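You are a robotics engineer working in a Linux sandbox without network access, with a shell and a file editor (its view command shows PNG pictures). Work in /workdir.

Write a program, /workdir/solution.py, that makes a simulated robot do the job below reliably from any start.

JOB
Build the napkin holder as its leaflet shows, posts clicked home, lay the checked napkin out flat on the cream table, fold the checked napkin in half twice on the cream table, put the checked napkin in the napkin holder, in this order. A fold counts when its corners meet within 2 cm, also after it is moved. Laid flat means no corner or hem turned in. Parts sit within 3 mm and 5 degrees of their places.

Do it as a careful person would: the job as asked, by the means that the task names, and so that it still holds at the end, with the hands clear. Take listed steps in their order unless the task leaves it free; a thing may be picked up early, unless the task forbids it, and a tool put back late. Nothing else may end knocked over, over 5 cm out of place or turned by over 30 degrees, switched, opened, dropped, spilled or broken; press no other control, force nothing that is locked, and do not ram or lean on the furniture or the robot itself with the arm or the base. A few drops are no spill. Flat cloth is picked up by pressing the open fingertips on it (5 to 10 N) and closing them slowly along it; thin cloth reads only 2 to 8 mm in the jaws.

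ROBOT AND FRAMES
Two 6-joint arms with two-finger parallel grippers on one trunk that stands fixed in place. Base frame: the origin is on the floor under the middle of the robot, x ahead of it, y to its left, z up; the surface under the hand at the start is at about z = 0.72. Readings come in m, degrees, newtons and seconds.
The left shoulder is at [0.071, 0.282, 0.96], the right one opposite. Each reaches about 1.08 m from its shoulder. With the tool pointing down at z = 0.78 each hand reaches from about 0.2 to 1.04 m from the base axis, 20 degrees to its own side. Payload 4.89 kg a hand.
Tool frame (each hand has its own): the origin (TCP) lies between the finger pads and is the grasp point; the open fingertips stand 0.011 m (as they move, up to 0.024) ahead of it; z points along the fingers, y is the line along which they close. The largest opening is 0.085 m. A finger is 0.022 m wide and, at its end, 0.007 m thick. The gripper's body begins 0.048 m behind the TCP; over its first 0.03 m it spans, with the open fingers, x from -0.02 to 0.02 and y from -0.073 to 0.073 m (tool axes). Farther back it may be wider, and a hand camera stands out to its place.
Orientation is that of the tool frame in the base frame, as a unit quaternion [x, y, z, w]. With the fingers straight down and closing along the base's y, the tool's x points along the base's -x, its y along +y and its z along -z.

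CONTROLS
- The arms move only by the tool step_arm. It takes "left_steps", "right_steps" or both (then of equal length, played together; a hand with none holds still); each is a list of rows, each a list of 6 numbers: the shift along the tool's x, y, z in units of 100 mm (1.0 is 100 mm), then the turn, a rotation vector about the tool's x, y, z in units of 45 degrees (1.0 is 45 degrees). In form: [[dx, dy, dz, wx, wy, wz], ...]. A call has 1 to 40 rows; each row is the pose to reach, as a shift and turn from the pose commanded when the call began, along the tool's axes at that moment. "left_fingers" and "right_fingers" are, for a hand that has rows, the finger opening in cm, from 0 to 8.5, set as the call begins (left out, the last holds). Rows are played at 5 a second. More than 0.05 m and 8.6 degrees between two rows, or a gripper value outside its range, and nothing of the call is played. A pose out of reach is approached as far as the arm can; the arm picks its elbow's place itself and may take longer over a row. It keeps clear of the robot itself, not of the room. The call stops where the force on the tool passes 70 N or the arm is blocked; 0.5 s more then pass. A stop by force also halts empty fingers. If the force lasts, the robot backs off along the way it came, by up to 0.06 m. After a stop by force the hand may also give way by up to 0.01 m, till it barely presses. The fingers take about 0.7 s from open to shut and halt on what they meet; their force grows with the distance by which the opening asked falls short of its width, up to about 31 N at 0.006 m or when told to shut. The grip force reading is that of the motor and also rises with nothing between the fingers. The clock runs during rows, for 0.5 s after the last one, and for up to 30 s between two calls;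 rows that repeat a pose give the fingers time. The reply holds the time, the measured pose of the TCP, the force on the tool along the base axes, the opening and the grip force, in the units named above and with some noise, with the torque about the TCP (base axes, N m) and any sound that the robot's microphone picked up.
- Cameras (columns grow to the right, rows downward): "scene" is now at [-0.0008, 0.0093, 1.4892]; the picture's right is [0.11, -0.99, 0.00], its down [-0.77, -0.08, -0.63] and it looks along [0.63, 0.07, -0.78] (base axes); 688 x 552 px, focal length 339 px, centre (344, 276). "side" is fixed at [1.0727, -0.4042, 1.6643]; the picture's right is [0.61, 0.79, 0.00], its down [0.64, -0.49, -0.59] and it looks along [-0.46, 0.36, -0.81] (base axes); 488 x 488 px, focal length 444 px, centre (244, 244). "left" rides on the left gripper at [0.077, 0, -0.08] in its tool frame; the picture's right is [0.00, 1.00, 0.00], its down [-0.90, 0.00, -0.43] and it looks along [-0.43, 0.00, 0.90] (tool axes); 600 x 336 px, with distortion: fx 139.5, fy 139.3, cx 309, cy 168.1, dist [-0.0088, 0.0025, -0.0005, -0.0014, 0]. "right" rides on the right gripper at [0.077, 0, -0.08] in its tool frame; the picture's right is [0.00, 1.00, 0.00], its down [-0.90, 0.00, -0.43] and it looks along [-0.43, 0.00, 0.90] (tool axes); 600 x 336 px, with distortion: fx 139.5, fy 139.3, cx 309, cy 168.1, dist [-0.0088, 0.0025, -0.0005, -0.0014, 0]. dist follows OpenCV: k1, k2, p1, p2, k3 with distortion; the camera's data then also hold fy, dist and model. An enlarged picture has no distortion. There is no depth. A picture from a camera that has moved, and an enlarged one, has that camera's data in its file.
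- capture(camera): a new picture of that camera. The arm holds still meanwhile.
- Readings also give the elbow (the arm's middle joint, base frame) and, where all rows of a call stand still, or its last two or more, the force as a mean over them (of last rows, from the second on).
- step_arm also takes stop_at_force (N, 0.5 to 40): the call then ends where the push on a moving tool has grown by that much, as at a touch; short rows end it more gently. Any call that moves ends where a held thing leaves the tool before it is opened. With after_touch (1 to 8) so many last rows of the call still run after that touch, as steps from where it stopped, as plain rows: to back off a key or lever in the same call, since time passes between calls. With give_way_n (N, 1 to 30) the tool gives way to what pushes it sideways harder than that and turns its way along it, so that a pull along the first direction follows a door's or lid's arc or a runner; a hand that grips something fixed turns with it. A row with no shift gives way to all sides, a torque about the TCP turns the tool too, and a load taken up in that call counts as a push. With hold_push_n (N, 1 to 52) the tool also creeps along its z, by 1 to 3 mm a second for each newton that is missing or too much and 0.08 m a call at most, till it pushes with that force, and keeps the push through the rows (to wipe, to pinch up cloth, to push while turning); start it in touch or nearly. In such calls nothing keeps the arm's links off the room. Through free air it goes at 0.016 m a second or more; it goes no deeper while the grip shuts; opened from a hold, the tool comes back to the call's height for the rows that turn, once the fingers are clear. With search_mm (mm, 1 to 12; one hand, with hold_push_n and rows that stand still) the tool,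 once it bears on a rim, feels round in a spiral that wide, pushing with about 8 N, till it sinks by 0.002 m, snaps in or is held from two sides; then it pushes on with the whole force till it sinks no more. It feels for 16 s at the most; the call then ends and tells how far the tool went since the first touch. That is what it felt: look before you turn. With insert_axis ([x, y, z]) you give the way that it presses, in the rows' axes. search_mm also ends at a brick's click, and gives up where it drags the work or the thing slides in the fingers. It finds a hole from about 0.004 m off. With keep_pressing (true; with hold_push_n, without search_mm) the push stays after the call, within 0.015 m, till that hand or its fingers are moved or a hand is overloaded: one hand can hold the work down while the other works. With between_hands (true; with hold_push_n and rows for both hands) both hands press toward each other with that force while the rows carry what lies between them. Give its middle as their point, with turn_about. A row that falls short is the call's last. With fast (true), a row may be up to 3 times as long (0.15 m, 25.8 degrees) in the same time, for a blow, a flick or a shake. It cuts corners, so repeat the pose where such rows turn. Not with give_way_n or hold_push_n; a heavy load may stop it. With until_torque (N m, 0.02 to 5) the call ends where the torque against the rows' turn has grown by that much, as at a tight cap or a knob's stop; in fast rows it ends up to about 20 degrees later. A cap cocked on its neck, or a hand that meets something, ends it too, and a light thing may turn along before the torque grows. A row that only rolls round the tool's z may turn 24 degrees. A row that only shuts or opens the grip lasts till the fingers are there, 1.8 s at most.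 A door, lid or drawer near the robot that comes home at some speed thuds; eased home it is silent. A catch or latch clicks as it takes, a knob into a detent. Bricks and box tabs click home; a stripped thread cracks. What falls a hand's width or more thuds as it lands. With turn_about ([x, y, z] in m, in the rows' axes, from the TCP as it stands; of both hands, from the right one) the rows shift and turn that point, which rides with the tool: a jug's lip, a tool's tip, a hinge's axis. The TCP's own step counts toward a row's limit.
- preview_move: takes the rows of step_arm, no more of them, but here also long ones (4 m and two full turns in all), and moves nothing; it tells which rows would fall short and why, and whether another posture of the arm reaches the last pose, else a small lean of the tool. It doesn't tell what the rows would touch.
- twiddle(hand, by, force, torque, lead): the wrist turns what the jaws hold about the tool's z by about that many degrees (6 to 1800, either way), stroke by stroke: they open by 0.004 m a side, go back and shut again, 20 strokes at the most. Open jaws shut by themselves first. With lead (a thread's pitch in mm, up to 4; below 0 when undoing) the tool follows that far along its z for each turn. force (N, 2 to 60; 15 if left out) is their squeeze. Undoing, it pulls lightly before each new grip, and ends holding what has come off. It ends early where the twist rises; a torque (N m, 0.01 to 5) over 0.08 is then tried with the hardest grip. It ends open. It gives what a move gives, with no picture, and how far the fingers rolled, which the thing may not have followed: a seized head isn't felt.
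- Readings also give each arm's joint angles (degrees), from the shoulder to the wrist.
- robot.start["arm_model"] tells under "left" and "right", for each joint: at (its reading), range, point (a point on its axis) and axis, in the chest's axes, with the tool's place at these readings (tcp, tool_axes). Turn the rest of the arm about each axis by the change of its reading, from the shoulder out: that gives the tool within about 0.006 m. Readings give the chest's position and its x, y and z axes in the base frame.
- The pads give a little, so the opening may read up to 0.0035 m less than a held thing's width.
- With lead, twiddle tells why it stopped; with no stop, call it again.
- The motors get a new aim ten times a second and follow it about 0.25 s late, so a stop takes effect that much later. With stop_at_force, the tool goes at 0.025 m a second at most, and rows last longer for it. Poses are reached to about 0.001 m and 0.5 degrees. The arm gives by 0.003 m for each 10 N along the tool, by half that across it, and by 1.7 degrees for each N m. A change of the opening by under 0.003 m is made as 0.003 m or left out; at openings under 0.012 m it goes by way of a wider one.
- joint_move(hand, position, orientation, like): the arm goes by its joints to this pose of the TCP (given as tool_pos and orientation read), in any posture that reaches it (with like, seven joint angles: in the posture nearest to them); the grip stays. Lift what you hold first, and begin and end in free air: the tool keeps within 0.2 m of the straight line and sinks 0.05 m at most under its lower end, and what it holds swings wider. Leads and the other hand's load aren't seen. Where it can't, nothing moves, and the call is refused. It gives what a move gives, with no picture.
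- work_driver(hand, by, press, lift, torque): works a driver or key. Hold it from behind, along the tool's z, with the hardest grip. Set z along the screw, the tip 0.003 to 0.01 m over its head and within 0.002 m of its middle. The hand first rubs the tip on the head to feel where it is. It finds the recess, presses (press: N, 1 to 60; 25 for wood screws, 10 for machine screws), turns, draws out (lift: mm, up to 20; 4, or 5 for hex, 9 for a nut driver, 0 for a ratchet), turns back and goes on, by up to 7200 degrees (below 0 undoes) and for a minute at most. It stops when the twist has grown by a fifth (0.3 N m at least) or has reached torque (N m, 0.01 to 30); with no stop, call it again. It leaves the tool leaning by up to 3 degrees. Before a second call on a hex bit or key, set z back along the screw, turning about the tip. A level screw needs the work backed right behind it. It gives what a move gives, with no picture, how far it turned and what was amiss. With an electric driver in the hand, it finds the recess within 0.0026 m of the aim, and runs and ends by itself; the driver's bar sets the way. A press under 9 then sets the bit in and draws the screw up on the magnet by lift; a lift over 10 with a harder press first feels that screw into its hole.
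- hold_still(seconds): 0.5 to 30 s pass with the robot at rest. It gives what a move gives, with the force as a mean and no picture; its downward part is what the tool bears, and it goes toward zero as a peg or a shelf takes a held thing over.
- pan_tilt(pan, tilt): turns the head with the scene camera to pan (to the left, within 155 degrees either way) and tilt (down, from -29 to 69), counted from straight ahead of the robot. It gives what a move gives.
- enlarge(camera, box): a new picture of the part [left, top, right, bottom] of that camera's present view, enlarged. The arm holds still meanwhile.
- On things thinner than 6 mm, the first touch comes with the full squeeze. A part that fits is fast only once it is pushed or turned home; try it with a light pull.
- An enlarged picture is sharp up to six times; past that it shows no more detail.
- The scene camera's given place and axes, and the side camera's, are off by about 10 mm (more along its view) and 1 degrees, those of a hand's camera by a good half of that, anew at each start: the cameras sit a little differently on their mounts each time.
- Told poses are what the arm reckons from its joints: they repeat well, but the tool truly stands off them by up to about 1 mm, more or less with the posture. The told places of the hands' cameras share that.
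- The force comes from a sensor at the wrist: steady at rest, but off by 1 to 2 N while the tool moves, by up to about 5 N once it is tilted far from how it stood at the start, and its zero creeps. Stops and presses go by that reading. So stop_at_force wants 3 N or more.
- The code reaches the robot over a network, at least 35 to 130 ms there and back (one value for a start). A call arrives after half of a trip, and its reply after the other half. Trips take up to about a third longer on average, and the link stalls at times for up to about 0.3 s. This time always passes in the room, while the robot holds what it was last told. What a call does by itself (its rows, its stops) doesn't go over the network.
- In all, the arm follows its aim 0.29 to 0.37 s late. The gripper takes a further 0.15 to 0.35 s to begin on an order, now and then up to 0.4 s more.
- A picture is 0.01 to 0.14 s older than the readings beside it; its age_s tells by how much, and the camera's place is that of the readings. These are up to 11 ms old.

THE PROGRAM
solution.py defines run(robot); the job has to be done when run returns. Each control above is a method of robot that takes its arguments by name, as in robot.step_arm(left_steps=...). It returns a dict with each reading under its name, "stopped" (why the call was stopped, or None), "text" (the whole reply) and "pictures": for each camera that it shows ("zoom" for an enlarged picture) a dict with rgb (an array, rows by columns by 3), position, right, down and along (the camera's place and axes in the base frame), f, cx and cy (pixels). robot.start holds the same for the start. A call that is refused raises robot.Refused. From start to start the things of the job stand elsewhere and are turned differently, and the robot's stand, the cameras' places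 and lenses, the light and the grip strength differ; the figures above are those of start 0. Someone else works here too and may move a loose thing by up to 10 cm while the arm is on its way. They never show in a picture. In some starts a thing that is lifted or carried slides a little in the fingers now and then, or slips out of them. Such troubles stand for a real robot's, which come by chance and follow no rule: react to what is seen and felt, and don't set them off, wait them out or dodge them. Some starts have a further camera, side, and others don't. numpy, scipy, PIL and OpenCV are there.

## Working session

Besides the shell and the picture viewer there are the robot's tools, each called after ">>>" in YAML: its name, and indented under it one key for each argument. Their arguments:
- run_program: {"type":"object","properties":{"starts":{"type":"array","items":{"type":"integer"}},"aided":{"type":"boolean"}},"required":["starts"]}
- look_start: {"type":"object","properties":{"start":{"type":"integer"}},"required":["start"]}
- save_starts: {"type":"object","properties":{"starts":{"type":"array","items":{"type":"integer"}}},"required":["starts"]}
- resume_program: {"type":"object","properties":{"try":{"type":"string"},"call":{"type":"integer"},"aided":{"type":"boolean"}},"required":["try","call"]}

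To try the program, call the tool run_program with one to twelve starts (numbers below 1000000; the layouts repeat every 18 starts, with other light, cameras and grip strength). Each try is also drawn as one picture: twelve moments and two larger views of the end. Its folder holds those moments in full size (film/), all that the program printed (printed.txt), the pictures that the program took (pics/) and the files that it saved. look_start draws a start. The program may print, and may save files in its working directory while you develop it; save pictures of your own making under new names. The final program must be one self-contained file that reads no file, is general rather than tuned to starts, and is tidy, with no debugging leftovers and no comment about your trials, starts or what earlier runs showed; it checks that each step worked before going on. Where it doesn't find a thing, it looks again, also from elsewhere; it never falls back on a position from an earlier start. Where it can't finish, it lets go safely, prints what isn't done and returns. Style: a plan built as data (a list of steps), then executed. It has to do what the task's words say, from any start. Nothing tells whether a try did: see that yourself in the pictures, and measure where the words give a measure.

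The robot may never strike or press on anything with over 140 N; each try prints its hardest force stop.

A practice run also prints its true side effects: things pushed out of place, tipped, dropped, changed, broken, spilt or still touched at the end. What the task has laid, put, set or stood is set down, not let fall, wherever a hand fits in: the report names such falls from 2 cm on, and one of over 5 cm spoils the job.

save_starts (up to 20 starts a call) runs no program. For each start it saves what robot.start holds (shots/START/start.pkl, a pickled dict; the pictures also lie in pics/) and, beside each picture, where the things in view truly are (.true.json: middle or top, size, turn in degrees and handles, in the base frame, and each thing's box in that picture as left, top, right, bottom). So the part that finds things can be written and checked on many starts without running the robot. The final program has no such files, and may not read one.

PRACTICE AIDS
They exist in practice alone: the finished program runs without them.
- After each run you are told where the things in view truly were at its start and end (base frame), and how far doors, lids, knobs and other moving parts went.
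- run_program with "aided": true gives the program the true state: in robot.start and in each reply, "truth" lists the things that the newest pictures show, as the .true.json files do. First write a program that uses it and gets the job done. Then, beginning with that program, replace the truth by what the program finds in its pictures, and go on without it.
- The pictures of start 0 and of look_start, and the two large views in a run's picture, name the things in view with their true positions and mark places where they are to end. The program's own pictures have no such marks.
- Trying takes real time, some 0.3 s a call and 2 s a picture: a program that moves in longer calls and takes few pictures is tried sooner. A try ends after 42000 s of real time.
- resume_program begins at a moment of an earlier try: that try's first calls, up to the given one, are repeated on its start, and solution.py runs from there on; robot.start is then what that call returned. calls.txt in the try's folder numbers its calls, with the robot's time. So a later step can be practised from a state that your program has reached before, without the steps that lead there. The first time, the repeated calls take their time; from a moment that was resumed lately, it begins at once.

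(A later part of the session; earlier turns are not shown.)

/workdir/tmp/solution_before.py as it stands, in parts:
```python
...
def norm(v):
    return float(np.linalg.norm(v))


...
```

```bash
cd /workdir && python3 -c "
import numpy as np, itertools
d={180:[[0.571, -0.127, 0.739], [0.561, -0.135, 0.74], [0.562, -0.132, 0.743], [0.569, -0.141, 0.752]],
181:[[0.631, -0.04, 0.728], [0.641, -0.051, 0.722], [0.643, -0.062, 0.721], [0.637, -0.041, 0.739]],
182:[[0.621, -0.366, 0.736], [0.623, -0.356, 0.735], [0.617, -0.372, 0.738], [0.62, -0.36, 0.747]],
183:[[0.501, -0.351, 0.737], [0.507, -0.351, 0.736], [0.512, -0.353, 0.733], [0.511, -0.35, 0.747]],
184:[[0.5, -0.183, 0.733], [0.511, -0.173, 0.733], [0.502, -0.176, 0.735], [0.5, -0.18, 0.733]],
185:[[0.532, -0.142, 0.733], [0.523, -0.145, 0.737], [0.527, -0.145, 0.738], [0.523, -0.157, 0.748]],
188:[[0.57, -0.13, 0.735], [0.57, -0.132, 0.735], [0.579, -0.123, 0.734], [0.58, -0.131, 0.733]],
190:[[0.643, -0.39, 0.733], [0.648, -0.372, 0.737], [0.631, -0.392, 0.737], [0.635, -0.385, 0.736]]}
for k,v in d.items():
    v=np.array(v);print(k,round(1000*max(np.linalg.norm(a-b) for a,b in itertools.combinations(v,2)),1))
"; cat src/build.py
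```

```text
180 19.2
181 28.3
182 17.3
183 14.4
184 14.9
185 23.0
188 12.8
190 26.2


# ---------------------------------------------------------------- looking the work over

def locate_plate(bench):
    """Search the table for the plate from high above."""
    bench.take_over("right")
    for y, tilt in ((-0.2, 10), (-0.35, 25), (0.0, 25), (-0.3, -10), (-0.6, 10), (0.1, 0)):
        bench.travel("right", pose(vec(0.5, y, 1.2), facing(0, tilt)), fingers=0.085)
        view = bench.eyes["right"].look()
        view.white = table_white(view, view.place)
        holder = find_plate(view)
        if holder is not None:
            known = np.eye(4) if bench.holder is None else bench.holder
            bench.holder = nearest_alike(holder, known, SYMMETRIES[POST])
            return
    raise Trouble("the base does not show")


def nearest_alike(frame, model, symmetries):
    return max((frame @ symmetry for symmetry in symmetries), key=lambda alike: np.sum(alike[:3, :3] * model[:3, :3]))


def calibrate(bench, hand):
    """Work out how the hand's camera really sits, from several views of the plate."""
    eye, views, middle = bench.eyes[hand], [], bench.holder[:3, 3]
    out, eye.white = heading(middle - bench.rig.arms[hand].root), None
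    for yaw, distance in ((80, 0.36), (0, 0.42), (-80, 0.36), (0, 0.27)):
        if bench.viewpoint(hand, middle, distance, out + yaw) is not None:
            views.append(bench.view(hand, area(middle, 0.17, 0.02), distance, out + yaw))
    if len(views) < 3:
        raise Trouble(f"the {hand} camera can't get near the base")

    def fit(guess):
        values, share = fit_edges(views, PLATE, lambda v: (slid(guess, v[6:]), jolted(np.eye(4), v)),
                                  [0.005] * 3 + [0.7] * 3 + [0.01, 0.01, 2],
                                  (0.02, 0.016, 0.012, 0.008, 0.005, 0.003, 0.002, 0.001, 0.001))
        note('calib', hand, len(views), values * 1000, share)
        return jolted(np.eye(4), values), slid(guess, values[6:]), share

    trim, holder, share = best_around(fit, bench.holder, 0.018)
    if share < 0.65:
        raise Trouble(f"the {hand} camera's views of the base disagree")
    eye.trim, bench.holder = trim, holder


def get_bearings(bench):
    rig = bench.rig
    rig.follow({hand: [shifted(rig.tool(hand), UP * max(0, 1.1 - rig.place(hand)[2]))] for hand in HANDS})
    locate_plate(bench)
    bench.back = bench.holder[0, 3] + SLAB.half[0] + 0.02
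    for hand in HANDS:
        calibrate(bench, hand)
    bench.view("right", area(bench.holder[:3, 3] + vec(-0.08, 0.05, 0), 0.01), 0.55)
    view = bench.eyes["right"].look()
    bench.table = find_table(view, bench.holder)
    plan = Plan(bench.holder[:3, 3], 0.7, 0.005, TABLE + 0.02)
    heap = plan.places(np.argwhere(ndimage.binary_opening(plan.draw(view, colour_maps(view)["napkin"]) > 0.5)))
    heap = heap[inside(bench.table, heap) > 0]
    if len(heap):
        bench.napkin = at_height((heap.min(0) + heap.max(0)) / 2, TABLE)
        bench.heap = block(bench.napkin, np.ptp(heap, axis=0) / 2 + (0, 0, 0.07))
    note('table', bench.table, 'heap', bench.heap and (bench.heap[0][:3, 3], bench.heap[1]))
    take_stock(bench)


def track_holder(bench, views, span=0.006, held=()):
    """Fit the holder anew in views that show enough of it; tells whether it is about where it was thought to be."""
    whole, others = holder_shape(frozenset(bench.fitted)), [(part.shape, part.frame) for part in bench.loose] + list(held)

    def fit(guess):
        values, share = fit_edges(views, whole, lambda v: (shifted(slid(guess, v), UP * v[3]), None),
                                  (0.005, 0.005, 1.5, 0.0005), np.geomspace(span, 0.001, 5), others)
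        return slid(guess, values), share

    holder, share = best_around(fit, bench.holder, span)
    note('holder', (holder - bench.holder)[:2, 3] * 1000, round(heading(holder[:3, 0]), 1), round(share, 2))
    dbg(views[-1], 'holder', (whole, holder), *held)
    if share > 0.5:
        bench.holder = holder
    return share > 0.5


def holder_box(bench):
    return apply(bench.holder, SLAB.corners + SIGNS * (0.02, 0.02, 0.025) + UP * 0.025)


def check_holder(bench, hand=None):
    """Look at the holder from above, and search for it if it has been moved."""
    for _ in range(2):
        view = bench.view(hand or bench.nearer_hand(bench.holder[:3, 3]), holder_box(bench), 0.36)
        if track_holder(bench, [view], 0.02):
            return view
        locate_plate(bench)
    raise Trouble("the holder does not show clearly")


@functools.cache
def holder_shape(seats):
    boxes = list(PLATE.boxes)
    for seat in seats:
        frame, shape = SEATS[seat], POST if seat[0] == "post" else SLAT
        boxes += list(np.c_[apply(frame, shape.boxes[:, :3]), shape.boxes[:, 3:] @ np.abs(frame[:3, :3]).T])
    return Shape(boxes)


def take_stock(bench):
    """Find the holder and all loose parts anew, from as many places as it takes."""
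    bench.loose = []
    check_holder(bench, "right")
    missing = {shape: 4 - list(bench.fitted.values()).count(shape) for shape in (POST, SLAT)}
    looks = [((-0.04, -0.11), 0.5), ((-0.04, -0.3), 0.36), ((-0.1, 0.1), 0.36), ((-0.14, -0.15), 0.3), ((0, 0), 0.3),
             ((0.1, -0.3), 0.3), ((-0.1, -0.5), 0.36), ((-0.05, 0.35), 0.36)]
    for k, (offset, distance) in enumerate(looks):
        middle = bench.holder[:3, 3] + vec(*offset, 0)
        hand = "right" if bench.viewpoint("right", middle, distance) is not None else "left"
        view = bench.view(hand, middle + SIGNS * (0.46 * distance, 0.7 * distance, 0), distance)
        for shape in (SLAT, POST):
            if missing[shape]:
                for frame, share in find_parts(view, shape, bench.supports(middle, 0.8 * distance, 0.004), missing[shape], bench.things()):
                    if share > 0.55 or k >= 4:
                        bench.loose.append(Part(shape, frame))
                        missing[shape] -= 1
        dbg(view, 'stock', *bench.things())
        if not any(missing.values()):
            break
    bench.back = max([bench.back] + [apply(part.frame, part.shape.corners)[:, 0].max() + 0.02 for part in bench.loose])
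    note('stock', k, [(p.place.round(3).tolist()) for p in bench.loose])


# ---------------------------------------------------------------- handling the parts

def gap_between(first, second):
    """Distance and angle between two frames."""
    return norm((first - second)[:3, 3]), np.degrees(Rotation.from_matrix(first[:3, :3].T @ second[:3, :3]).magnitude())


def sight_part(bench, view, part):
    """The part's frame in a close view, if it is about where it was."""
    shape, others = part.shape, bench.things(skip=part)
    found = find_parts(view, shape, bench.supports(part.place, 0.03, 0.002), 1, others)
    found += [fit_flat([view], shape, guess, others=others) for guess in (part.frame, part.frame @ END_FOR_END)]
    frame, share = max(found, key=lambda fit: fit[1])
    note('sight', [round(f[1], 2) for f in found])
    dbg(view, 'pick', (shape, frame))
    if share < 0.55:
        raise Trouble("the part is no longer where it was")
    return frame


def close_on(bench, hand, grip, tool):
    """Lower the open fingers to that pose and shut them."""
    rig = bench.rig
    rig.move(hand, shifted(tool, UP * 0.04), fingers=grip.width + PLAY, rest=3)
    if rig.move(hand, tool, speed=0.06, stop_at_force=8)["stopped"]:
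        rig.nudge(hand, UP * 0.06)
        raise Trouble("the fingers met something on their way to the part")
    rig.stay(hand, fingers=0)
    if not gripping(rig, hand, grip):
        let_go(bench, hand, grip)
        raise Trouble("the fingers did not shut on the part")


def gripping(rig, hand, grip):
    return grip.width - 0.005 < rig.opening(hand) < grip.width + 0.003


def let_go(bench, hand, grip):
    bench.rig.stay(hand, 3, fingers=grip.width + PLAY)
    bench.load = None
    bench.rig.nudge(hand, UP * 0.06, speed=0.12)


def pick(bench, part, hand, grip, tool):
    """Look at the part once more and take it, unless it lies so differently that the grip has to be chosen anew."""
    bench.take_over(hand)
    bench.travel(hand, backed(tool, part.shape), fingers=0.085)
    view = bench.eyes[hand].look(apply(part.frame, part.shape.corners + SIGNS * 0.018))
    expected = tool @ np.linalg.inv(grip.frame)
    part.frame = nearest_alike(sight_part(bench, view, part), expected, SYMMETRIES[part.shape])
    distance, angle = gap_between(part.frame, expected)
    note('pick', hand, round(distance * 1000, 1), round(angle, 1))
    if distance > 0.008 or angle > 8:
        return False
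    close_on(bench, hand, grip, part.frame @ grip.frame)
    bench.load = Load(part, hand, grip, apply(np.linalg.inv(bench.rig.tool(hand)), part.place))
    bench.loose.remove(part)
    bench.rig.nudge(hand, UP * 0.048, speed=0.1)
    check_load(bench)
    return True


def check_load(bench):
    """Make sure that the part is still in the fingers, and measure how it sits there."""
    load, tool = bench.load, bench.rig.tool(bench.load.hand)
    if not gripping(bench.rig, load.hand, load.grip):
        raise Trouble("the part has slipped in or out of the fingers")
    view = bench.eyes[load.hand].look(apply(tool @ load.frame, load.shape.corners + SIGNS * 0.012))

    # A slat is seen along its length, which tells no more than its place across the fingers.
    leeway = (0.003, 0.001, 0.003, 0.3, 2, 0.3) if load.shape is POST else (1e-5, 0.001, 1e-5, 0.01, 0.01, 0.3)

    def fit(x, z, angle):
        def placed(values):
            return (pose(load.frame[:3, 3] + (x, 0, z) + values[:3], rotation(np.radians(values[3:] + (0, angle, 0))))
                    @ pose((0, 0, 0), load.frame[:3, :3]))
        values, share = fit_edges([view], load.shape, lambda v: (tool @ placed(v), None), leeway,
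                                  (0.003, 0.002, 0.001, 0.0006))
        return share, placed(values)

    share, frame = fit(0, 0, 0)
    if share < 0.65 and load.shape is POST:
        shifts = itertools.product((-0.006, 0, 0.006), (-0.003, 0.003, 0.009), (-16, -8, 0, 8, 16))
        share, frame = max([(share + 0.1, frame)] + [fit(*shift) for shift in shifts], key=lambda option: option[0])
    note('held', (frame - load.frame)[:3, 3] * 1000, np.degrees(Rotation.from_matrix(frame[:3, :3] @ load.frame[:3, :3].T).as_rotvec()), round(share, 2))
    dbg(view, 'held', (load.shape, tool @ frame))
    if share > 0.45:
        load.frame = frame
    return tool @ load.frame


def set_down(bench, frame):
    rig, load = bench.rig, bench.load
    bench.travel(load.hand, shifted(load.tool(frame), UP * 0.03), speed=0.14)
    check_load(bench)
    rig.move(load.hand, shifted(load.tool(frame), UP * 0.01), speed=0.1)
    rig.move(load.hand, shifted(load.tool(frame), -UP * 0.012), speed=0.02, stop_at_force=4)
    let_go(bench, load.hand, load.grip)
    bench.loose.append(Part(load.shape, frame))


def enter_post(bench, seat, seated):
    """Lower the post onto its peg, feeling round for it if need be; tells whether it has sunk in."""
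    rig, load, snaps = bench.rig, bench.load, bench.rig.snaps
    rig.move(load.hand, shifted(seated, UP * 0.013), speed=0.05)
    rig.move(load.hand, shifted(seated, -UP * 0.003), speed=0.02, stop_at_force=5)
    note('touch', (rig.tool(load.hand) - seated)[:3, 3] * 1000)
    if rig.place(load.hand)[2] > seated[2, 3] + 0.005:
        rig.stay(load.hand, 5, hold_push_n=12, search_mm=4, insert_axis=(-seated[2, :3]).tolist())
        note('search', (rig.tool(load.hand) - seated)[:3, 3] * 1000)
    rig.nudge(load.hand, -UP * 0.01, speed=0.015, stop_at_force=10)
    if rig.snaps > snaps:
        bench.clicked.add(seat)
    elif check_load(bench)[2, 3] > PLATE_TOP + POST.half[2] + 0.005:
        rig.nudge(load.hand, UP * 0.02, speed=0.06)
        return False
    return True


def enter_slat(bench, seat, seated):
    """Dip one lower corner of the slat into its groove, slide it to the groove's back and side by feel,
    straighten it and lower it; tells whether it is to stay there."""
    rig, hand, frame = bench.rig, bench.load.hand, bench.holder @ SEATS[seat]
    along, across, corner = frame[:3, 0], frame[:3, 1], SLAT.half * (1, -1, -1)
    lever = apply(np.linalg.inv(seated) @ frame, corner)

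    def swung(tool, axis, degrees, shift=0.0):
        pivot = apply(tool, lever)
        return pose(pivot + shift, turn(axis, degrees)) @ shifted(tool, -pivot)

    def feel(shift):
        rig.nudge(hand, shift, speed=0.008, stop_at_force=4)
        note('feel', bool(rig.state['stopped']), (apply(np.linalg.inv(frame) @ rig.tool(hand), lever) - corner) * 1000)

    ready = swung(swung(seated, along, 12), across, 1.5, UP * 0.04 + 0.0025 * (across - along))
    rig.move(hand, ready, speed=0.05, rest=1)
    rig.move(hand, shifted(ready, -UP * 0.007), speed=0.01, stop_at_force=4)
    feel(along * 0.006)
    rig.move(hand, swung(rig.tool(hand), across, -1.5, -along * 0.0003), speed=0.01)
    feel(-across * 0.007)
    tool = rig.tool(hand)
    rig.move(hand, *[swung(tool, along, -3 * k, (across * 0.0001 - UP * 0.001) * k) for k in range(1, 5)], speed=0.01)
    note('upright', rig.force(hand))
    rig.nudge(hand, -UP * 0.04, speed=0.02, stop_at_force=6)
    note('down', (apply(np.linalg.inv(frame) @ rig.tool(hand), lever) - corner) * 1000)
    # A slat that resists being drawn out again is wedged in both grooves, and pressing its ends frees it.
    return rig.place(hand)[2] < seated[2, 3] + 0.006 or bool(rig.nudge(hand, UP * 0.05, stop_at_force=7)["stopped"])


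def insert(bench, seat, frame):
    """Bring the held part over its seat, look at both once more and put it in."""
    rig, load, hand = bench.rig, bench.load, bench.load.hand
    relative = np.linalg.inv(bench.holder) @ frame
    entry, enter, tries = (0.017, enter_post, 3) if load.shape is POST else (0.05, enter_slat, 1)
    for _ in range(tries):
        bench.travel(hand, shifted(load.tool(bench.holder @ relative), UP * (entry + 0.06)), speed=0.14)
        held = [(load.shape, check_load(bench))]
        views = [bench.eyes[hand].look(holder_box(bench))]
        if not track_holder(bench, views, held=held):
            raise Trouble("the holder is no longer where it was")
        rig.move(hand, shifted(load.tool(bench.holder @ relative), UP * entry), speed=0.1, rest=1)
        held.append((load.shape, check_load(bench)))
        views.append(bench.eyes[hand].look(apply(bench.holder @ SEATS[seat], load.shape.corners + SIGNS * 0.03 - UP * 0.02)))
        track_holder(bench, views, 0.002, held)
        if enter(bench, seat, load.tool(bench.holder @ relative)):
            bench.fitted[seat] = load.shape
            return let_go(bench, hand, load.grip)
    raise Trouble("the part does not go in")


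def press(bench, top, forces, enough):
    """Press on a place with shut fingertips, force by force, till it clicks or is low enough; tells its height."""
    rig, blocks = bench.rig, bench.blocks()
    for tilt, hand in itertools.product((0, 15, 30, 45), sorted(HANDS, key=lambda h: norm(rig.place(h) - top))):
        axes = facing(heading(top - rig.arms[hand].root), tilt)
        tool = pose(top + UP * 0.011 * np.sin(np.radians(tilt)) - axes[:, 2] * TIP, axes)
        if bench.room(hand, shifted(tool, UP * 0.02), 0, blocks) > 0 and rig.arms[hand].margin(shifted(tool, UP * 0.06)) > 8:
            break
    else:
        raise Trouble("no hand reaches the part")
    bench.take_over(hand)
    bench.travel(hand, shifted(tool, UP * 0.035), fingers=0)
    snaps = rig.snaps
    for force in forces:
        rig.move(hand, shifted(tool, -UP * 0.004 * (1 + force / 3)), speed=0.02 if force == 5 else 0.01, stop_at_force=force)
        height = rig.place(hand)[2] - tool[2, 3]
        note('press', round(height * 1000, 1))
        if rig.snaps > snaps or height < enough:
            break
    rig.nudge(hand, UP * 0.04, speed=0.12)
    return height


def press_home(bench, seat):
    """Press a post till it clicks, or a slat at both ends; the fingertips' height tells whether it is home."""
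    if seat in bench.clicked:
        return
    shape, snaps = bench.fitted[seat], bench.rig.snaps
    spots = apply(bench.holder @ SEATS[seat], [(x, 0, shape.half[2]) for x in ((0,) if shape is POST else (0.075, -0.075))])
    if shape is POST:
        heights = [press(bench, spots[0], (5, 25, 35), -0.005)]
    else:
        heights = [press(bench, spot, (5,), 0) for spot in spots]
        for _ in range(4):
            if max(heights) > 0.001:
                high = int(np.argmax(heights))
                heights[high] = press(bench, spots[high], (5, 15, 25), max(0.001, min(heights) - 0.004))
    if min(heights) < -0.005:
        del bench.fitted[seat]
        raise Trouble("the part is not in its seat")
    if shape is POST and bench.rig.snaps > snaps:
        bench.clicked.add(seat)
    elif max(heights) > (0.0007 if shape is POST else 0.002):
        raise Trouble("the part does not go home")


def pull_holder(bench, seat, shift):
    """Slide the holder by the middle of one of its slats."""
    check_holder(bench)
    frame = bench.holder @ SEATS[seat]
    blocks = bench.fixtures()
    cost, hand, grip, tool, _ = best_leg(*[{key: hold for key, hold in holds(bench, SLAT, place, blocks).items() if key[1].centred}
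                                           for place in (frame, shifted(frame, shift))])
    if cost == np.inf:
        raise Trouble("no hand reaches the holder's side")
    bench.take_over(hand)
    bench.travel(hand, shifted(tool, UP * 0.06), fingers=grip.width + PLAY)
    close_on(bench, hand, grip, tool)
    start = bench.rig.place(hand)
    bench.rig.nudge(hand, shift, speed=0.06)
    bench.holder = shifted(bench.holder, at_height(bench.rig.place(hand) - start, 0))
    let_go(bench, hand, grip)
    check_holder(bench)
    press_home(bench, seat)


def free_space(bench, shape, frame, blocks):
    """How far a part in that frame stays from the blocks and from the table's edge."""
    points = apply(frame, shape.hull)
    return room_around(np.insert(points, 3, 0, axis=1), blocks[1:]), inside(bench.table, points).min()


def shoves(bench, part):
    """The pushes, shortest first, that leave the part where a hand can take it, as (hand, tool pose, shift)."""
    shape, blocks = part.shape, bench.blocks(skip=part)
    room, edge = free_space(bench, shape, part.frame, blocks)
    angles = (0, 180, 8, -8, 172, -172) if shape is SLAT else range(0, 360, 20)
    for distance, angle in itertools.product((0.03, 0.06, 0.09, 0.12, 0.15), angles):
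        way = direction(heading(part.frame[:3, 0]) + angle)
        track = np.array([free_space(bench, shape, shifted(part.frame, way * s), blocks) for s in np.arange(0.015, distance + 0.01, 0.015)])
        if ((track.min(0) > (min(room, 0) - 0.003, min(edge, 0.02) - 0.01)).all()
                and len(holds(bench, shape, shifted(part.frame, way * distance), blocks)) > 3):
            rear = part.frame[:3, :3] @ (shape.half * np.sign(-way @ part.frame[:3, :3]) * ((1, 0, 0) if shape is SLAT else 1))
            behind = at_height(part.place + (rear if shape is SLAT else way * (rear @ way)) - way * 0.022, TABLE + 0.005)
            for hand, side, tilt in itertools.product(HANDS[::-1], (90, -90, 0, 180), (0, 20, -20)):
                tool = touching(behind, facing(heading(way) + side, tilt))
                if all(bench.room(hand, shifted(tool, shift), 0, blocks) > -0.003
                       for shift in [UP * 0.08, *np.outer(np.arange(0, distance + 0.03, 0.015), way)]):
                    yield hand, tool, way * distance


def shove(bench, parts):
    """Push one of the parts, which lie too close to other things for a grip, into the open."""
    for part in parts:
        for hand, tool, shift in shoves(bench, part):
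            note('shove', hand, part.place, shift)
            bench.take_over(hand)
            bench.travel(hand, shifted(tool, UP * 0.08), fingers=0)
            if not bench.rig.move(hand, tool, speed=0.025, stop_at_force=6)["stopped"]:
                bench.rig.nudge(hand, shift + unit(shift) * 0.015, speed=0.025, stop_at_force=8)
                bench.rig.nudge(hand, -unit(shift) * 0.01)
            bench.rig.nudge(hand, UP * 0.08, speed=0.12)
            return take_stock(bench)
    raise Trouble("no part is in sight that a hand could bring there")


def edge_rests(bench, blocks):
    """Free frames near the holder in which a slat could stand on its edge, the nearest first."""
    holder = bench.holder[:3, 3]
    places = sorted(Plan(holder + LEFT * 0.2, 0.56, 0.03).grid().reshape(-1, 3), key=lambda place: norm(place - holder))
    frames = (resting(SLAT, turn(UP, yaw), place) for place in places if inside(bench.table, place) > 0.04 for yaw in (0, 90))
    return (frame for frame in frames if min(free_space(bench, SLAT, frame, blocks)) > 0.035)


def hand_overs(bench, part):
    """The ways to take a slat that lies flat by its edges, roll it half way and pass it to the other hand, which takes it
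    by its faces, as (the giver's hand and grip, its pick pose and meeting pose, the taker's grip and pose, a rest)."""
    blocks = bench.blocks(skip=part)
    start = holds(bench, SLAT, part.frame, blocks)
    places = [place for place in Plan(vec(0.6, 0, 0), 0.31, 0.1).grid().reshape(-1, 3) if inside(bench.table, place) > 0.12]
    for giver in dict.fromkeys(hand for hand, _ in sorted(start, key=lambda key: start[key][0])):
        taker = other(giver)
        stops = ((frame, holds(bench, SLAT, frame, blocks, [taker])) for frame in edge_rests(bench, blocks))
        rest, end = next(((frame, end) for frame, end in stops if len(end) > 9), (None, {}))
        for height, place in sorted(itertools.product((0.08, 0.15), places), key=lambda spot: 2 * spot[0] + norm(spot[1][:2] - (0.55, 0))):
            frame = pose(place + UP * height, turn(AHEAD, 45 * SIDES[giver]))
            if not end or free_space(bench, SLAT, frame, blocks)[0] < 0.03:
                continue
            gives, takes = ([(cost + known[key][0], key, tool)
                             for key, (cost, tool) in holds(bench, SLAT, frame, blocks, [hand], 0.75).items() if key in known]
                            for hand, known in ((giver, start), (taker, end)))
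            for (_, key, given), (_, (_, grip), taken) in sorted(itertools.product(gives, takes), key=lambda pair: pair[0][0] + pair[1][0]):
                waiting = taken @ pose(-UP * 0.13)
                if (bench.room(taker, waiting, 0.05, blocks) > 0 and bench.room(giver, given @ pose(-UP * 0.13), 0.05, blocks) > 0
                        and min(apart(bench, {giver: given, taker: tool}) for tool in (taken, waiting)) > 0.012):
                    yield key, start[key][1], given, grip, taken, rest


def stand_up(bench, parts):
    """Set one of the slats that have fallen flat on its edge again."""
    rig = bench.rig
    plan = next(((part, *way) for part in parts for way in hand_overs(bench, part)), None)
    if plan is None:
        return shove(bench, parts)
    part, (giver, flat_grip), here, given, grip, taken, rest = plan
    taker = other(giver)
    note('hand over', giver, part.place, given[:3, 3], taken[:3, 3], rest[:3, 3])
    if not pick(bench, part, giver, flat_grip, here):
        return
    bench.travel(giver, given, speed=0.14)
    place = check_load(bench)[:3, 3]
    bench.travel(taker, taken @ pose(-UP * 0.13), fingers=0.05)
    if not rig.move(taker, taken, speed=0.025, stop_at_force=6)["stopped"]:
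        rig.stay(taker, 3, fingers=0)
    passed = gripping(rig, taker, grip)
    if passed:
        bench.load = Load(Part(SLAT, rest), taker, grip, apply(np.linalg.inv(rig.tool(taker)), place))
    free = other(bench.load.hand)
    rig.stay(free, 3, fingers=0.05)
    rig.move(free, rig.tool(free) @ pose(-UP * 0.13), speed=0.12)
    bench.park(free)
    if not passed:
        raise Trouble("the other hand did not get hold of the slat")
    _, tool = holds(bench, SLAT, rest, bench.blocks(), [taker])[taker, grip]
    set_down(bench, nearest_alike(rest, tool @ bench.load.frame, SYMMETRIES[SLAT]))


def urgency(bench, part):
    """How soon a slat should be used: close to the plate it gets walled in, in front of it it is in the way."""
    points = apply(np.linalg.inv(bench.holder) @ part.frame, np.linspace(-part.shape.half, part.shape.half, 9) * (1, 0, 0))
    gap = np.abs(points[:, :2]).max(1).min() - SLAB.half[0]
    return (80 * max(0, 0.055 - gap) + 3 * (np.abs(points[:, 1]).min() < 0.15 and points[:, 0].min() < -0.1)) * (part.shape is SLAT)


def fit_part(bench, seat):
    """Carry a part to the seat, with new grips on the way if need be, and press it home."""
    shape = POST if seat[0] == "post" else SLAT
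    check_holder(bench)
    for _ in range(12):
        if seat in bench.fitted:
            return press_home(bench, seat)
        fallen = [part for part in bench.loose if part.shape is shape is SLAT and abs(part.frame[2, 1]) > 0.7]
        if fallen:
            stand_up(bench, fallen)
            continue
        goal = bench.holder @ SEATS[seat]
        ease = min((cost for cost, _ in holds(bench, shape, goal, bench.blocks()).values()), default=np.inf)
        leeway = inside(bench.table, apply(bench.holder, SLAB.corners)).min() - 0.02
        if ease > 1.2 and NEAR_SLAT in bench.fitted and leeway > 0.03:
            pull_holder(bench, NEAR_SLAT, -bench.holder[:3, 0] * min(leeway, 0.15))
            continue
        options = [(route(bench, part, goal), part) for part in bench.loose if part.shape is shape]
        if min((option[0][0] for option in options), default=np.inf) == np.inf:
            shove(bench, [part for _, part in options])
            continue
        (cost, (_, hand, grip, here, there), last), part = min(options, key=lambda option: option[0][0] - urgency(bench, option[1]))
        note('leg', seat, round(cost, 1), last, hand, [(round(np.degrees(np.arccos(-T[2, 2]))), round(swing_and_yaw(T[:3, :3])[1])) for T in (here, there)])
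        if pick(bench, part, hand, grip, here):
            frame = there @ np.linalg.inv(grip.frame)
            insert(bench, seat, frame) if last else set_down(bench, frame)
    raise Trouble("the part does not get there")


def put_back(bench):
    """Free the hand: a part that it still holds goes back to where it was taken."""
    load = bench.load
    if load is not None and bench.rig.opening(load.hand) > 0.005:
        bench.travel(load.hand, shifted(load.tool(load.origin), UP * 0.04), speed=0.15)
        bench.rig.nudge(load.hand, -UP * 0.06, speed=0.02, stop_at_force=4)
        let_go(bench, load.hand, load.grip)
    bench.load = None


def sort_out_parts(bench):
    put_back(bench)
    take_stock(bench)
```

View /workdir/runs/093_start186/film.png

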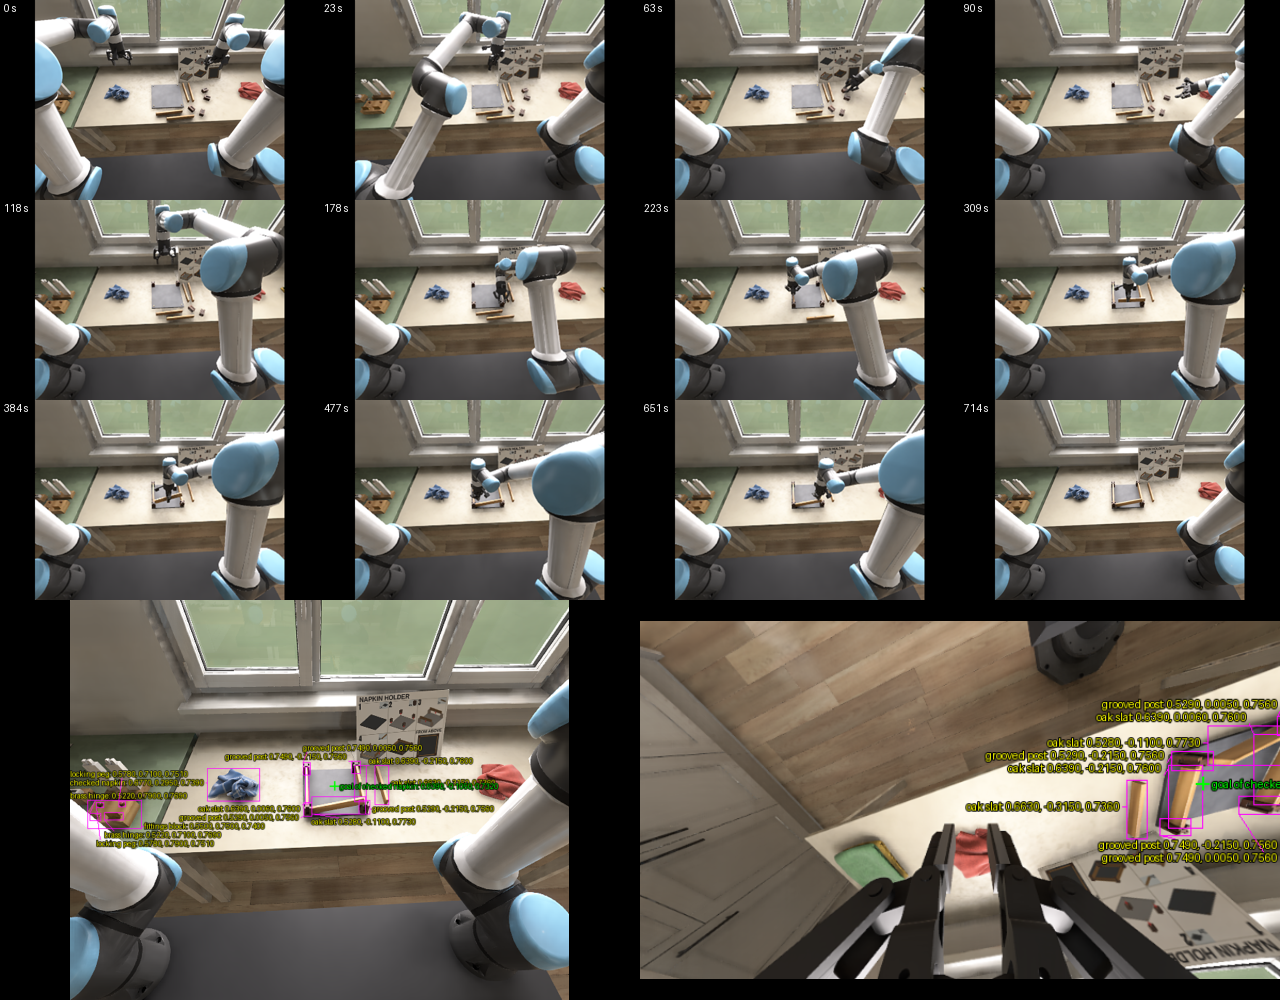

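View /workdir/runs/093_start191/film.png

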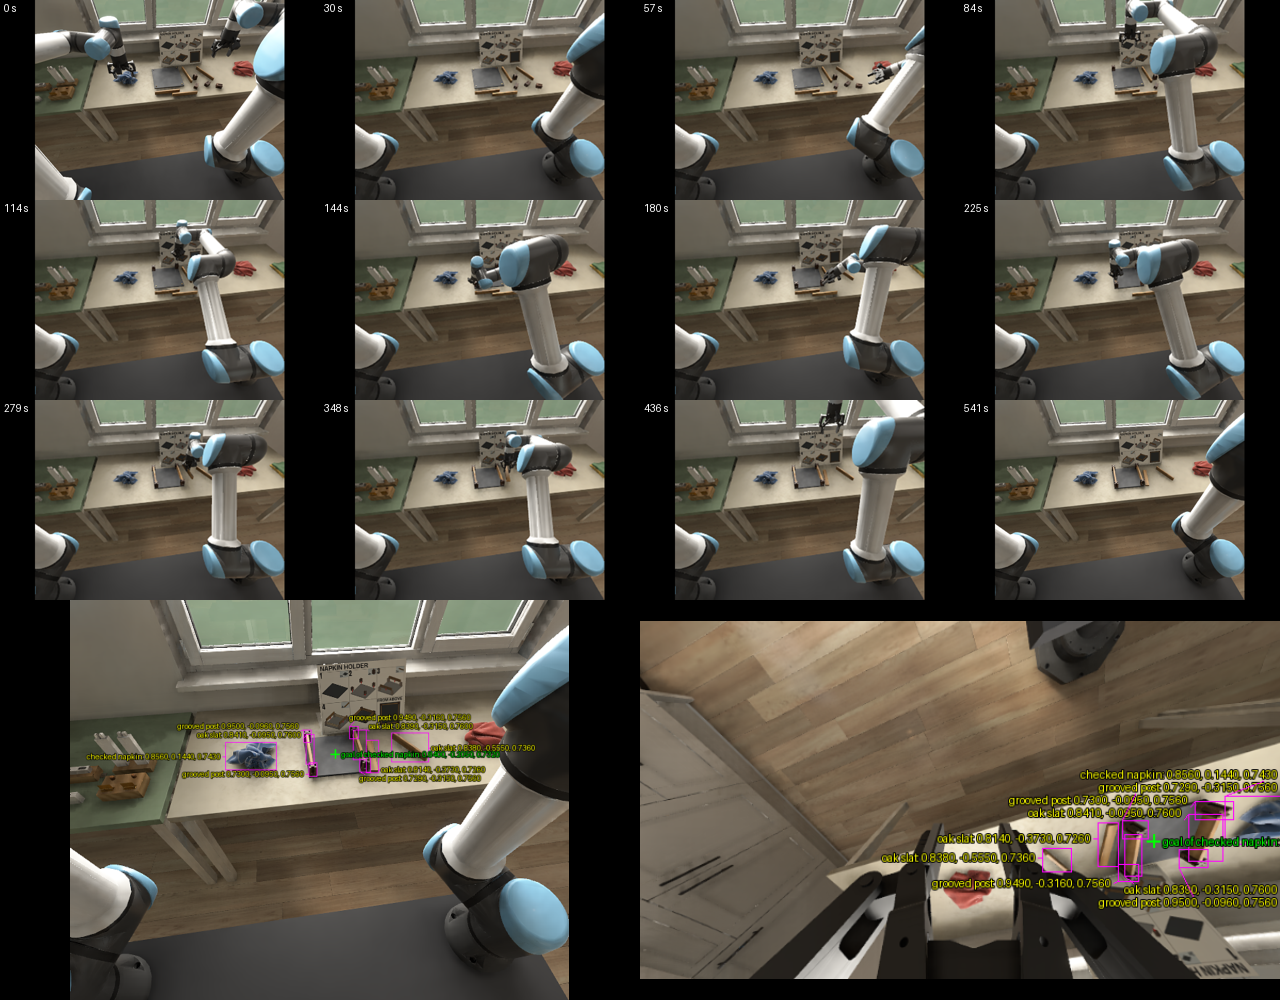

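View /workdir/runs/093_start184/film.png

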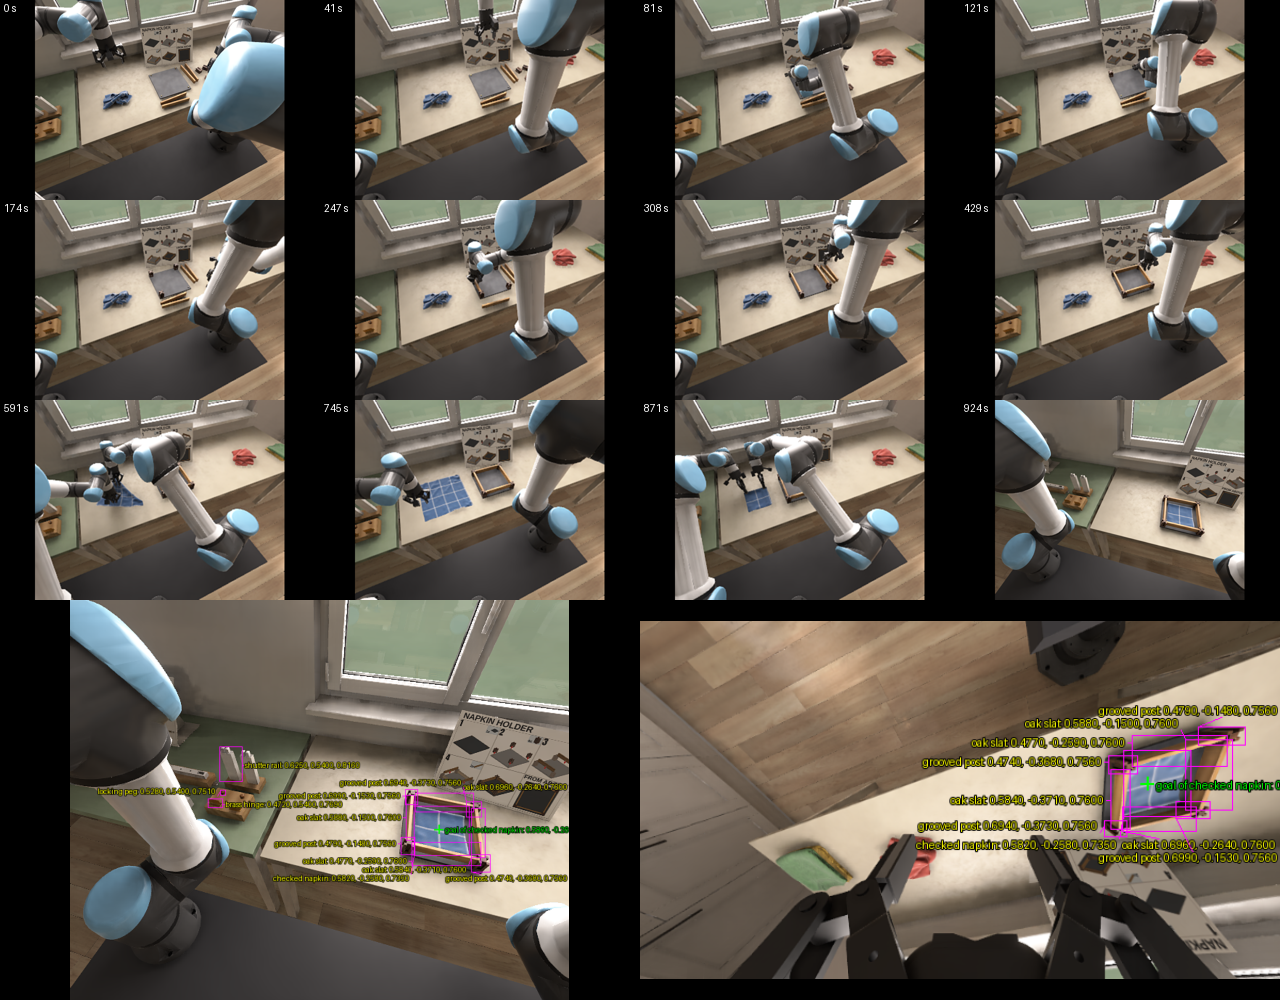

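```bash
cd /workdir && cat tl.py | head -70; ls runs/093_start186 | head; sed -n 195,262p runs/093_start186/calls.txt | cut -c1-260
```

```text
"""helpers for tidy runs: pictures by time"""
import glob,json,re,os,cv2,numpy as np
def calls(d): return [(int(a),float(t),n) for a,t,_,n in (l.split() for l in open(d+'/calls.txt'))]
def events(d): return [(float(m[1]),m[2],m[3]) for m in (re.match(r'(\d+) s, (.*?): (.*)',l) for l in open(d+'/printed.txt')) if m]
def pics(d,t0=-1,t1=1e9):
    fs=sorted((f[:-5] for f in glob.glob(d+'/pics/*_zoom.json')),key=lambda f:int(f.split('/')[-1][:-5])); cs=[c for c in calls(d) if c[2]=='enlarge']
    if len(fs)!=len(cs) and d not in WARNED: WARNED.add(d); print('pics',d,len(fs),len(cs))
    return [(n,t,f) for (n,t,k),f in zip(cs,fs) if t0<=t<=t1]
WARNED=set()
def load(p):
    j=json.load(open(p+'.json')); j['rgb']=cv2.imread(p+'.png')[:,:,::-1].copy(); return j
def sheet(ims,out,cols,size):
    ims=[cv2.resize(i,size,interpolation=cv2.INTER_AREA) for i in ims]; ims+=[ims[0]*0]*(-len(ims)%cols)
    cv2.imwrite(out,np.vstack([np.hstack(ims[i:i+cols]) for i in range(0,len(ims),cols)]))
def label(im,text,s=.8):
    im=np.ascontiguousarray(im); cv2.putText(im,text,(3,int(28*s)),0,s,(0,0,0),4); cv2.putText(im,text,(3,int(28*s)),0,s,(255,255,255),1); return im
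calls.txt
film
film.png
pics
printed.txt
solution.py
195 301.5 s enlarge
196 302.9 s step_arm
197 304.5 s step_arm
198 306.0 s step_arm
199 307.1 s step_arm
200 308.8 s step_arm
201 311.2 s step_arm
202 313.5 s step_arm
203 315.2 s step_arm
204 316.6 s step_arm
205 320.5 s step_arm
206 323.6 s step_arm
207 324.8 s step_arm
208 326.5 s step_arm
209 327.8 s step_arm
210 328.9 s step_arm
211 329.8 s step_arm
212 331.1 s step_arm
213 332.7 s step_arm
214 334.7 s step_arm
215 335.9 s step_arm
216 336.8 s step_arm
217 338.1 s step_arm
218 339.7 s step_arm
219 341.7 s step_arm
220 343.0 s step_arm
221 344.0 s step_arm
222 345.2 s step_arm
223 346.8 s step_arm
224 348.8 s step_arm
225 350.0 s step_arm
226 350.9 s step_arm
227 352.1 s step_arm
228 353.7 s step_arm
229 355.7 s step_arm
230 356.9 s step_arm
231 358.6 s step_arm
232 358.7 s enlarge
233 360.3 s step_arm
234 360.4 s enlarge
235 363.3 s step_arm
236 363.4 s enlarge
237 368.1 s step_arm
238 368.2 s enlarge
239 370.1 s step_arm
240 372.4 s step_arm
241 374.1 s step_arm
242 375.5 s step_arm
243 375.6 s enlarge
244 376.9 s step_arm
245 377.1 s enlarge
246 377.2 s enlarge
247 378.8 s step_arm
248 378.9 s enlarge
249 379.1 s enlarge
250 380.5 s step_arm
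251 382.1 s step_arm
252 383.5 s step_arm
253 384.6 s step_arm
254 386.4 s step_arm
255 388.1 s step_arm
256 390.8 s step_arm
257 392.5 s step_arm
258 393.8 s step_arm
259 398.4 s step_arm
260 401.5 s step_arm
261 402.7 s step_arm
262 404.4 s step_arm
```

```bash
cd /workdir && sed -n 185,262p runs/093_start191/calls.txt | cut -c1-260; cat src/main.py
```

```text
185 274.6 s step_arm
186 276.8 s step_arm
187 278.2 s step_arm
188 279.5 s step_arm
189 279.5 s enlarge
190 283.4 s step_arm
191 283.4 s enlarge
192 283.5 s enlarge
193 285.0 s step_arm
194 285.0 s enlarge
195 285.1 s enlarge
196 286.4 s step_arm
197 287.9 s step_arm
198 289.1 s step_arm
199 290.1 s step_arm
200 291.3 s step_arm
201 293.3 s step_arm
202 295.7 s step_arm
203 298.3 s step_arm
204 302.0 s step_arm
205 304.5 s step_arm
206 306.2 s step_arm
207 307.4 s step_arm
208 309.6 s step_arm
209 309.7 s enlarge
210 312.1 s step_arm
211 312.1 s enlarge
212 315.0 s step_arm
213 315.0 s enlarge
214 318.2 s step_arm
215 318.2 s enlarge
216 320.1 s step_arm
217 322.3 s step_arm
218 323.7 s step_arm
219 325.0 s step_arm
220 325.0 s enlarge
221 326.9 s step_arm
222 329.3 s step_arm
223 332.2 s step_arm
224 332.2 s enlarge
225 334.6 s step_arm
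226 334.6 s enlarge
227 337.7 s step_arm
228 337.8 s enlarge
229 340.5 s step_arm
230 340.5 s enlarge
231 342.5 s step_arm
232 344.8 s step_arm
233 346.4 s step_arm
234 347.6 s step_arm
235 347.8 s enlarge
236 351.7 s step_arm
237 351.7 s enlarge
238 358.0 s step_arm
239 363.7 s step_arm
240 365.7 s step_arm
241 367.6 s step_arm
242 373.0 s step_arm
243 376.6 s step_arm
244 379.6 s step_arm
245 381.3 s step_arm
246 382.5 s step_arm
247 384.6 s step_arm
248 384.6 s enlarge
249 386.1 s step_arm
250 386.2 s enlarge
251 388.5 s step_arm
252 388.6 s enlarge
253 390.7 s step_arm
254 390.7 s enlarge
255 392.6 s step_arm
256 394.9 s step_arm
257 396.5 s step_arm
258 397.8 s step_arm
259 397.8 s enlarge
260 401.7 s step_arm
261 401.7 s enlarge
262 408.0 s step_arm


# ---------------------------------------------------------------- the plan

Step = collections.namedtuple("Step", "name action arguments recovery attempts")


def recover_napkin(bench):
    bench.seen = bench.onward = None
    free_hands(bench)


FRESH_START = Step("slide the holder aside", clear_spot, (), recover_napkin, 6)
PLAN = [
    Step("find the base and its parts", get_bearings, (), None, 3),
    Step("click the far left post home", fit_part, (("post", 0),), sort_out_parts, 6),
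    Step("click the far right post home", fit_part, (("post", 3),), sort_out_parts, 6),
    Step("click the near left post home", fit_part, (("post", 1),), sort_out_parts, 6),
    Step("click the near right post home", fit_part, (("post", 2),), sort_out_parts, 6),
    Step("slide the left slat in", fit_part, (LEFT_SLAT,), sort_out_parts, 6),
    Step("slide the right slat in", fit_part, (RIGHT_SLAT,), sort_out_parts, 6),
    Step("slide the near slat in", fit_part, (NEAR_SLAT,), sort_out_parts, 6),
    Step("slide the far slat in", fit_part, (FAR_SLAT,), sort_out_parts, 6),
    Step("find room for the napkin", choose_spot, (), None, 3),
    FRESH_START,
    Step("lay the napkin out flat", lay_flat, (), recover_napkin, 6),
    Step("fold the napkin in half", fold_once, (), recover_napkin, 25),
    Step("bring the holder near", fetch_holder, (), recover_napkin, 25),
    Step("fold the napkin in half again", fold_again, (), recover_napkin, 25),
    Step("check that its corners meet", check_fold, (), recover_napkin, 25),
    Step("put the napkin in the holder", put_away, (), recover_napkin, 25),
    Step("check that its corners still meet", check_stowed, (), recover_napkin, 25),
    Step("take the hands away", draw_back, (HANDS,), None, 2),
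]


def work_through(bench, mishaps):
    """Carry the plan out, with new attempts where a step fails; tells the steps that are not done."""
    failures, index, recovery = collections.Counter(), 0, None
    while index < len(PLAN):
        step = PLAN[index]
        try:
            if recovery is not None:
                recovery(bench)
            note('STEP', step.name, round(time.time() - T0))
            step.action(bench, *step.arguments)
            bench.report(step.name, "done")
            index, recovery = index + 1, None
        except mishaps as trouble:
            bench.report(step.name, trouble)
            note('TROUBLE', trouble, '' if isinstance(trouble, Trouble) else traceback.format_exc())
            failures[step.name] += 1
            index, recovery = PLAN.index(FRESH_START) if isinstance(trouble, Spoilt) else index, step.recovery
            if failures[step.name] >= step.attempts or bench.time_left() < 1500:
                break
    return PLAN[index:]


def run(robot):
    bench, mishaps = Bench(robot), (Trouble, robot.Refused, ValueError, LookupError)
    undone = work_through(bench, mishaps)
    for let_go_of in (put_back, free_hands) if undone else ():
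        try:
            let_go_of(bench)
        except mishaps as trouble:
            bench.report("letting go", trouble)
    print("Not done: " + "; ".join(step.name for step in undone) if undone else "Done.")
```

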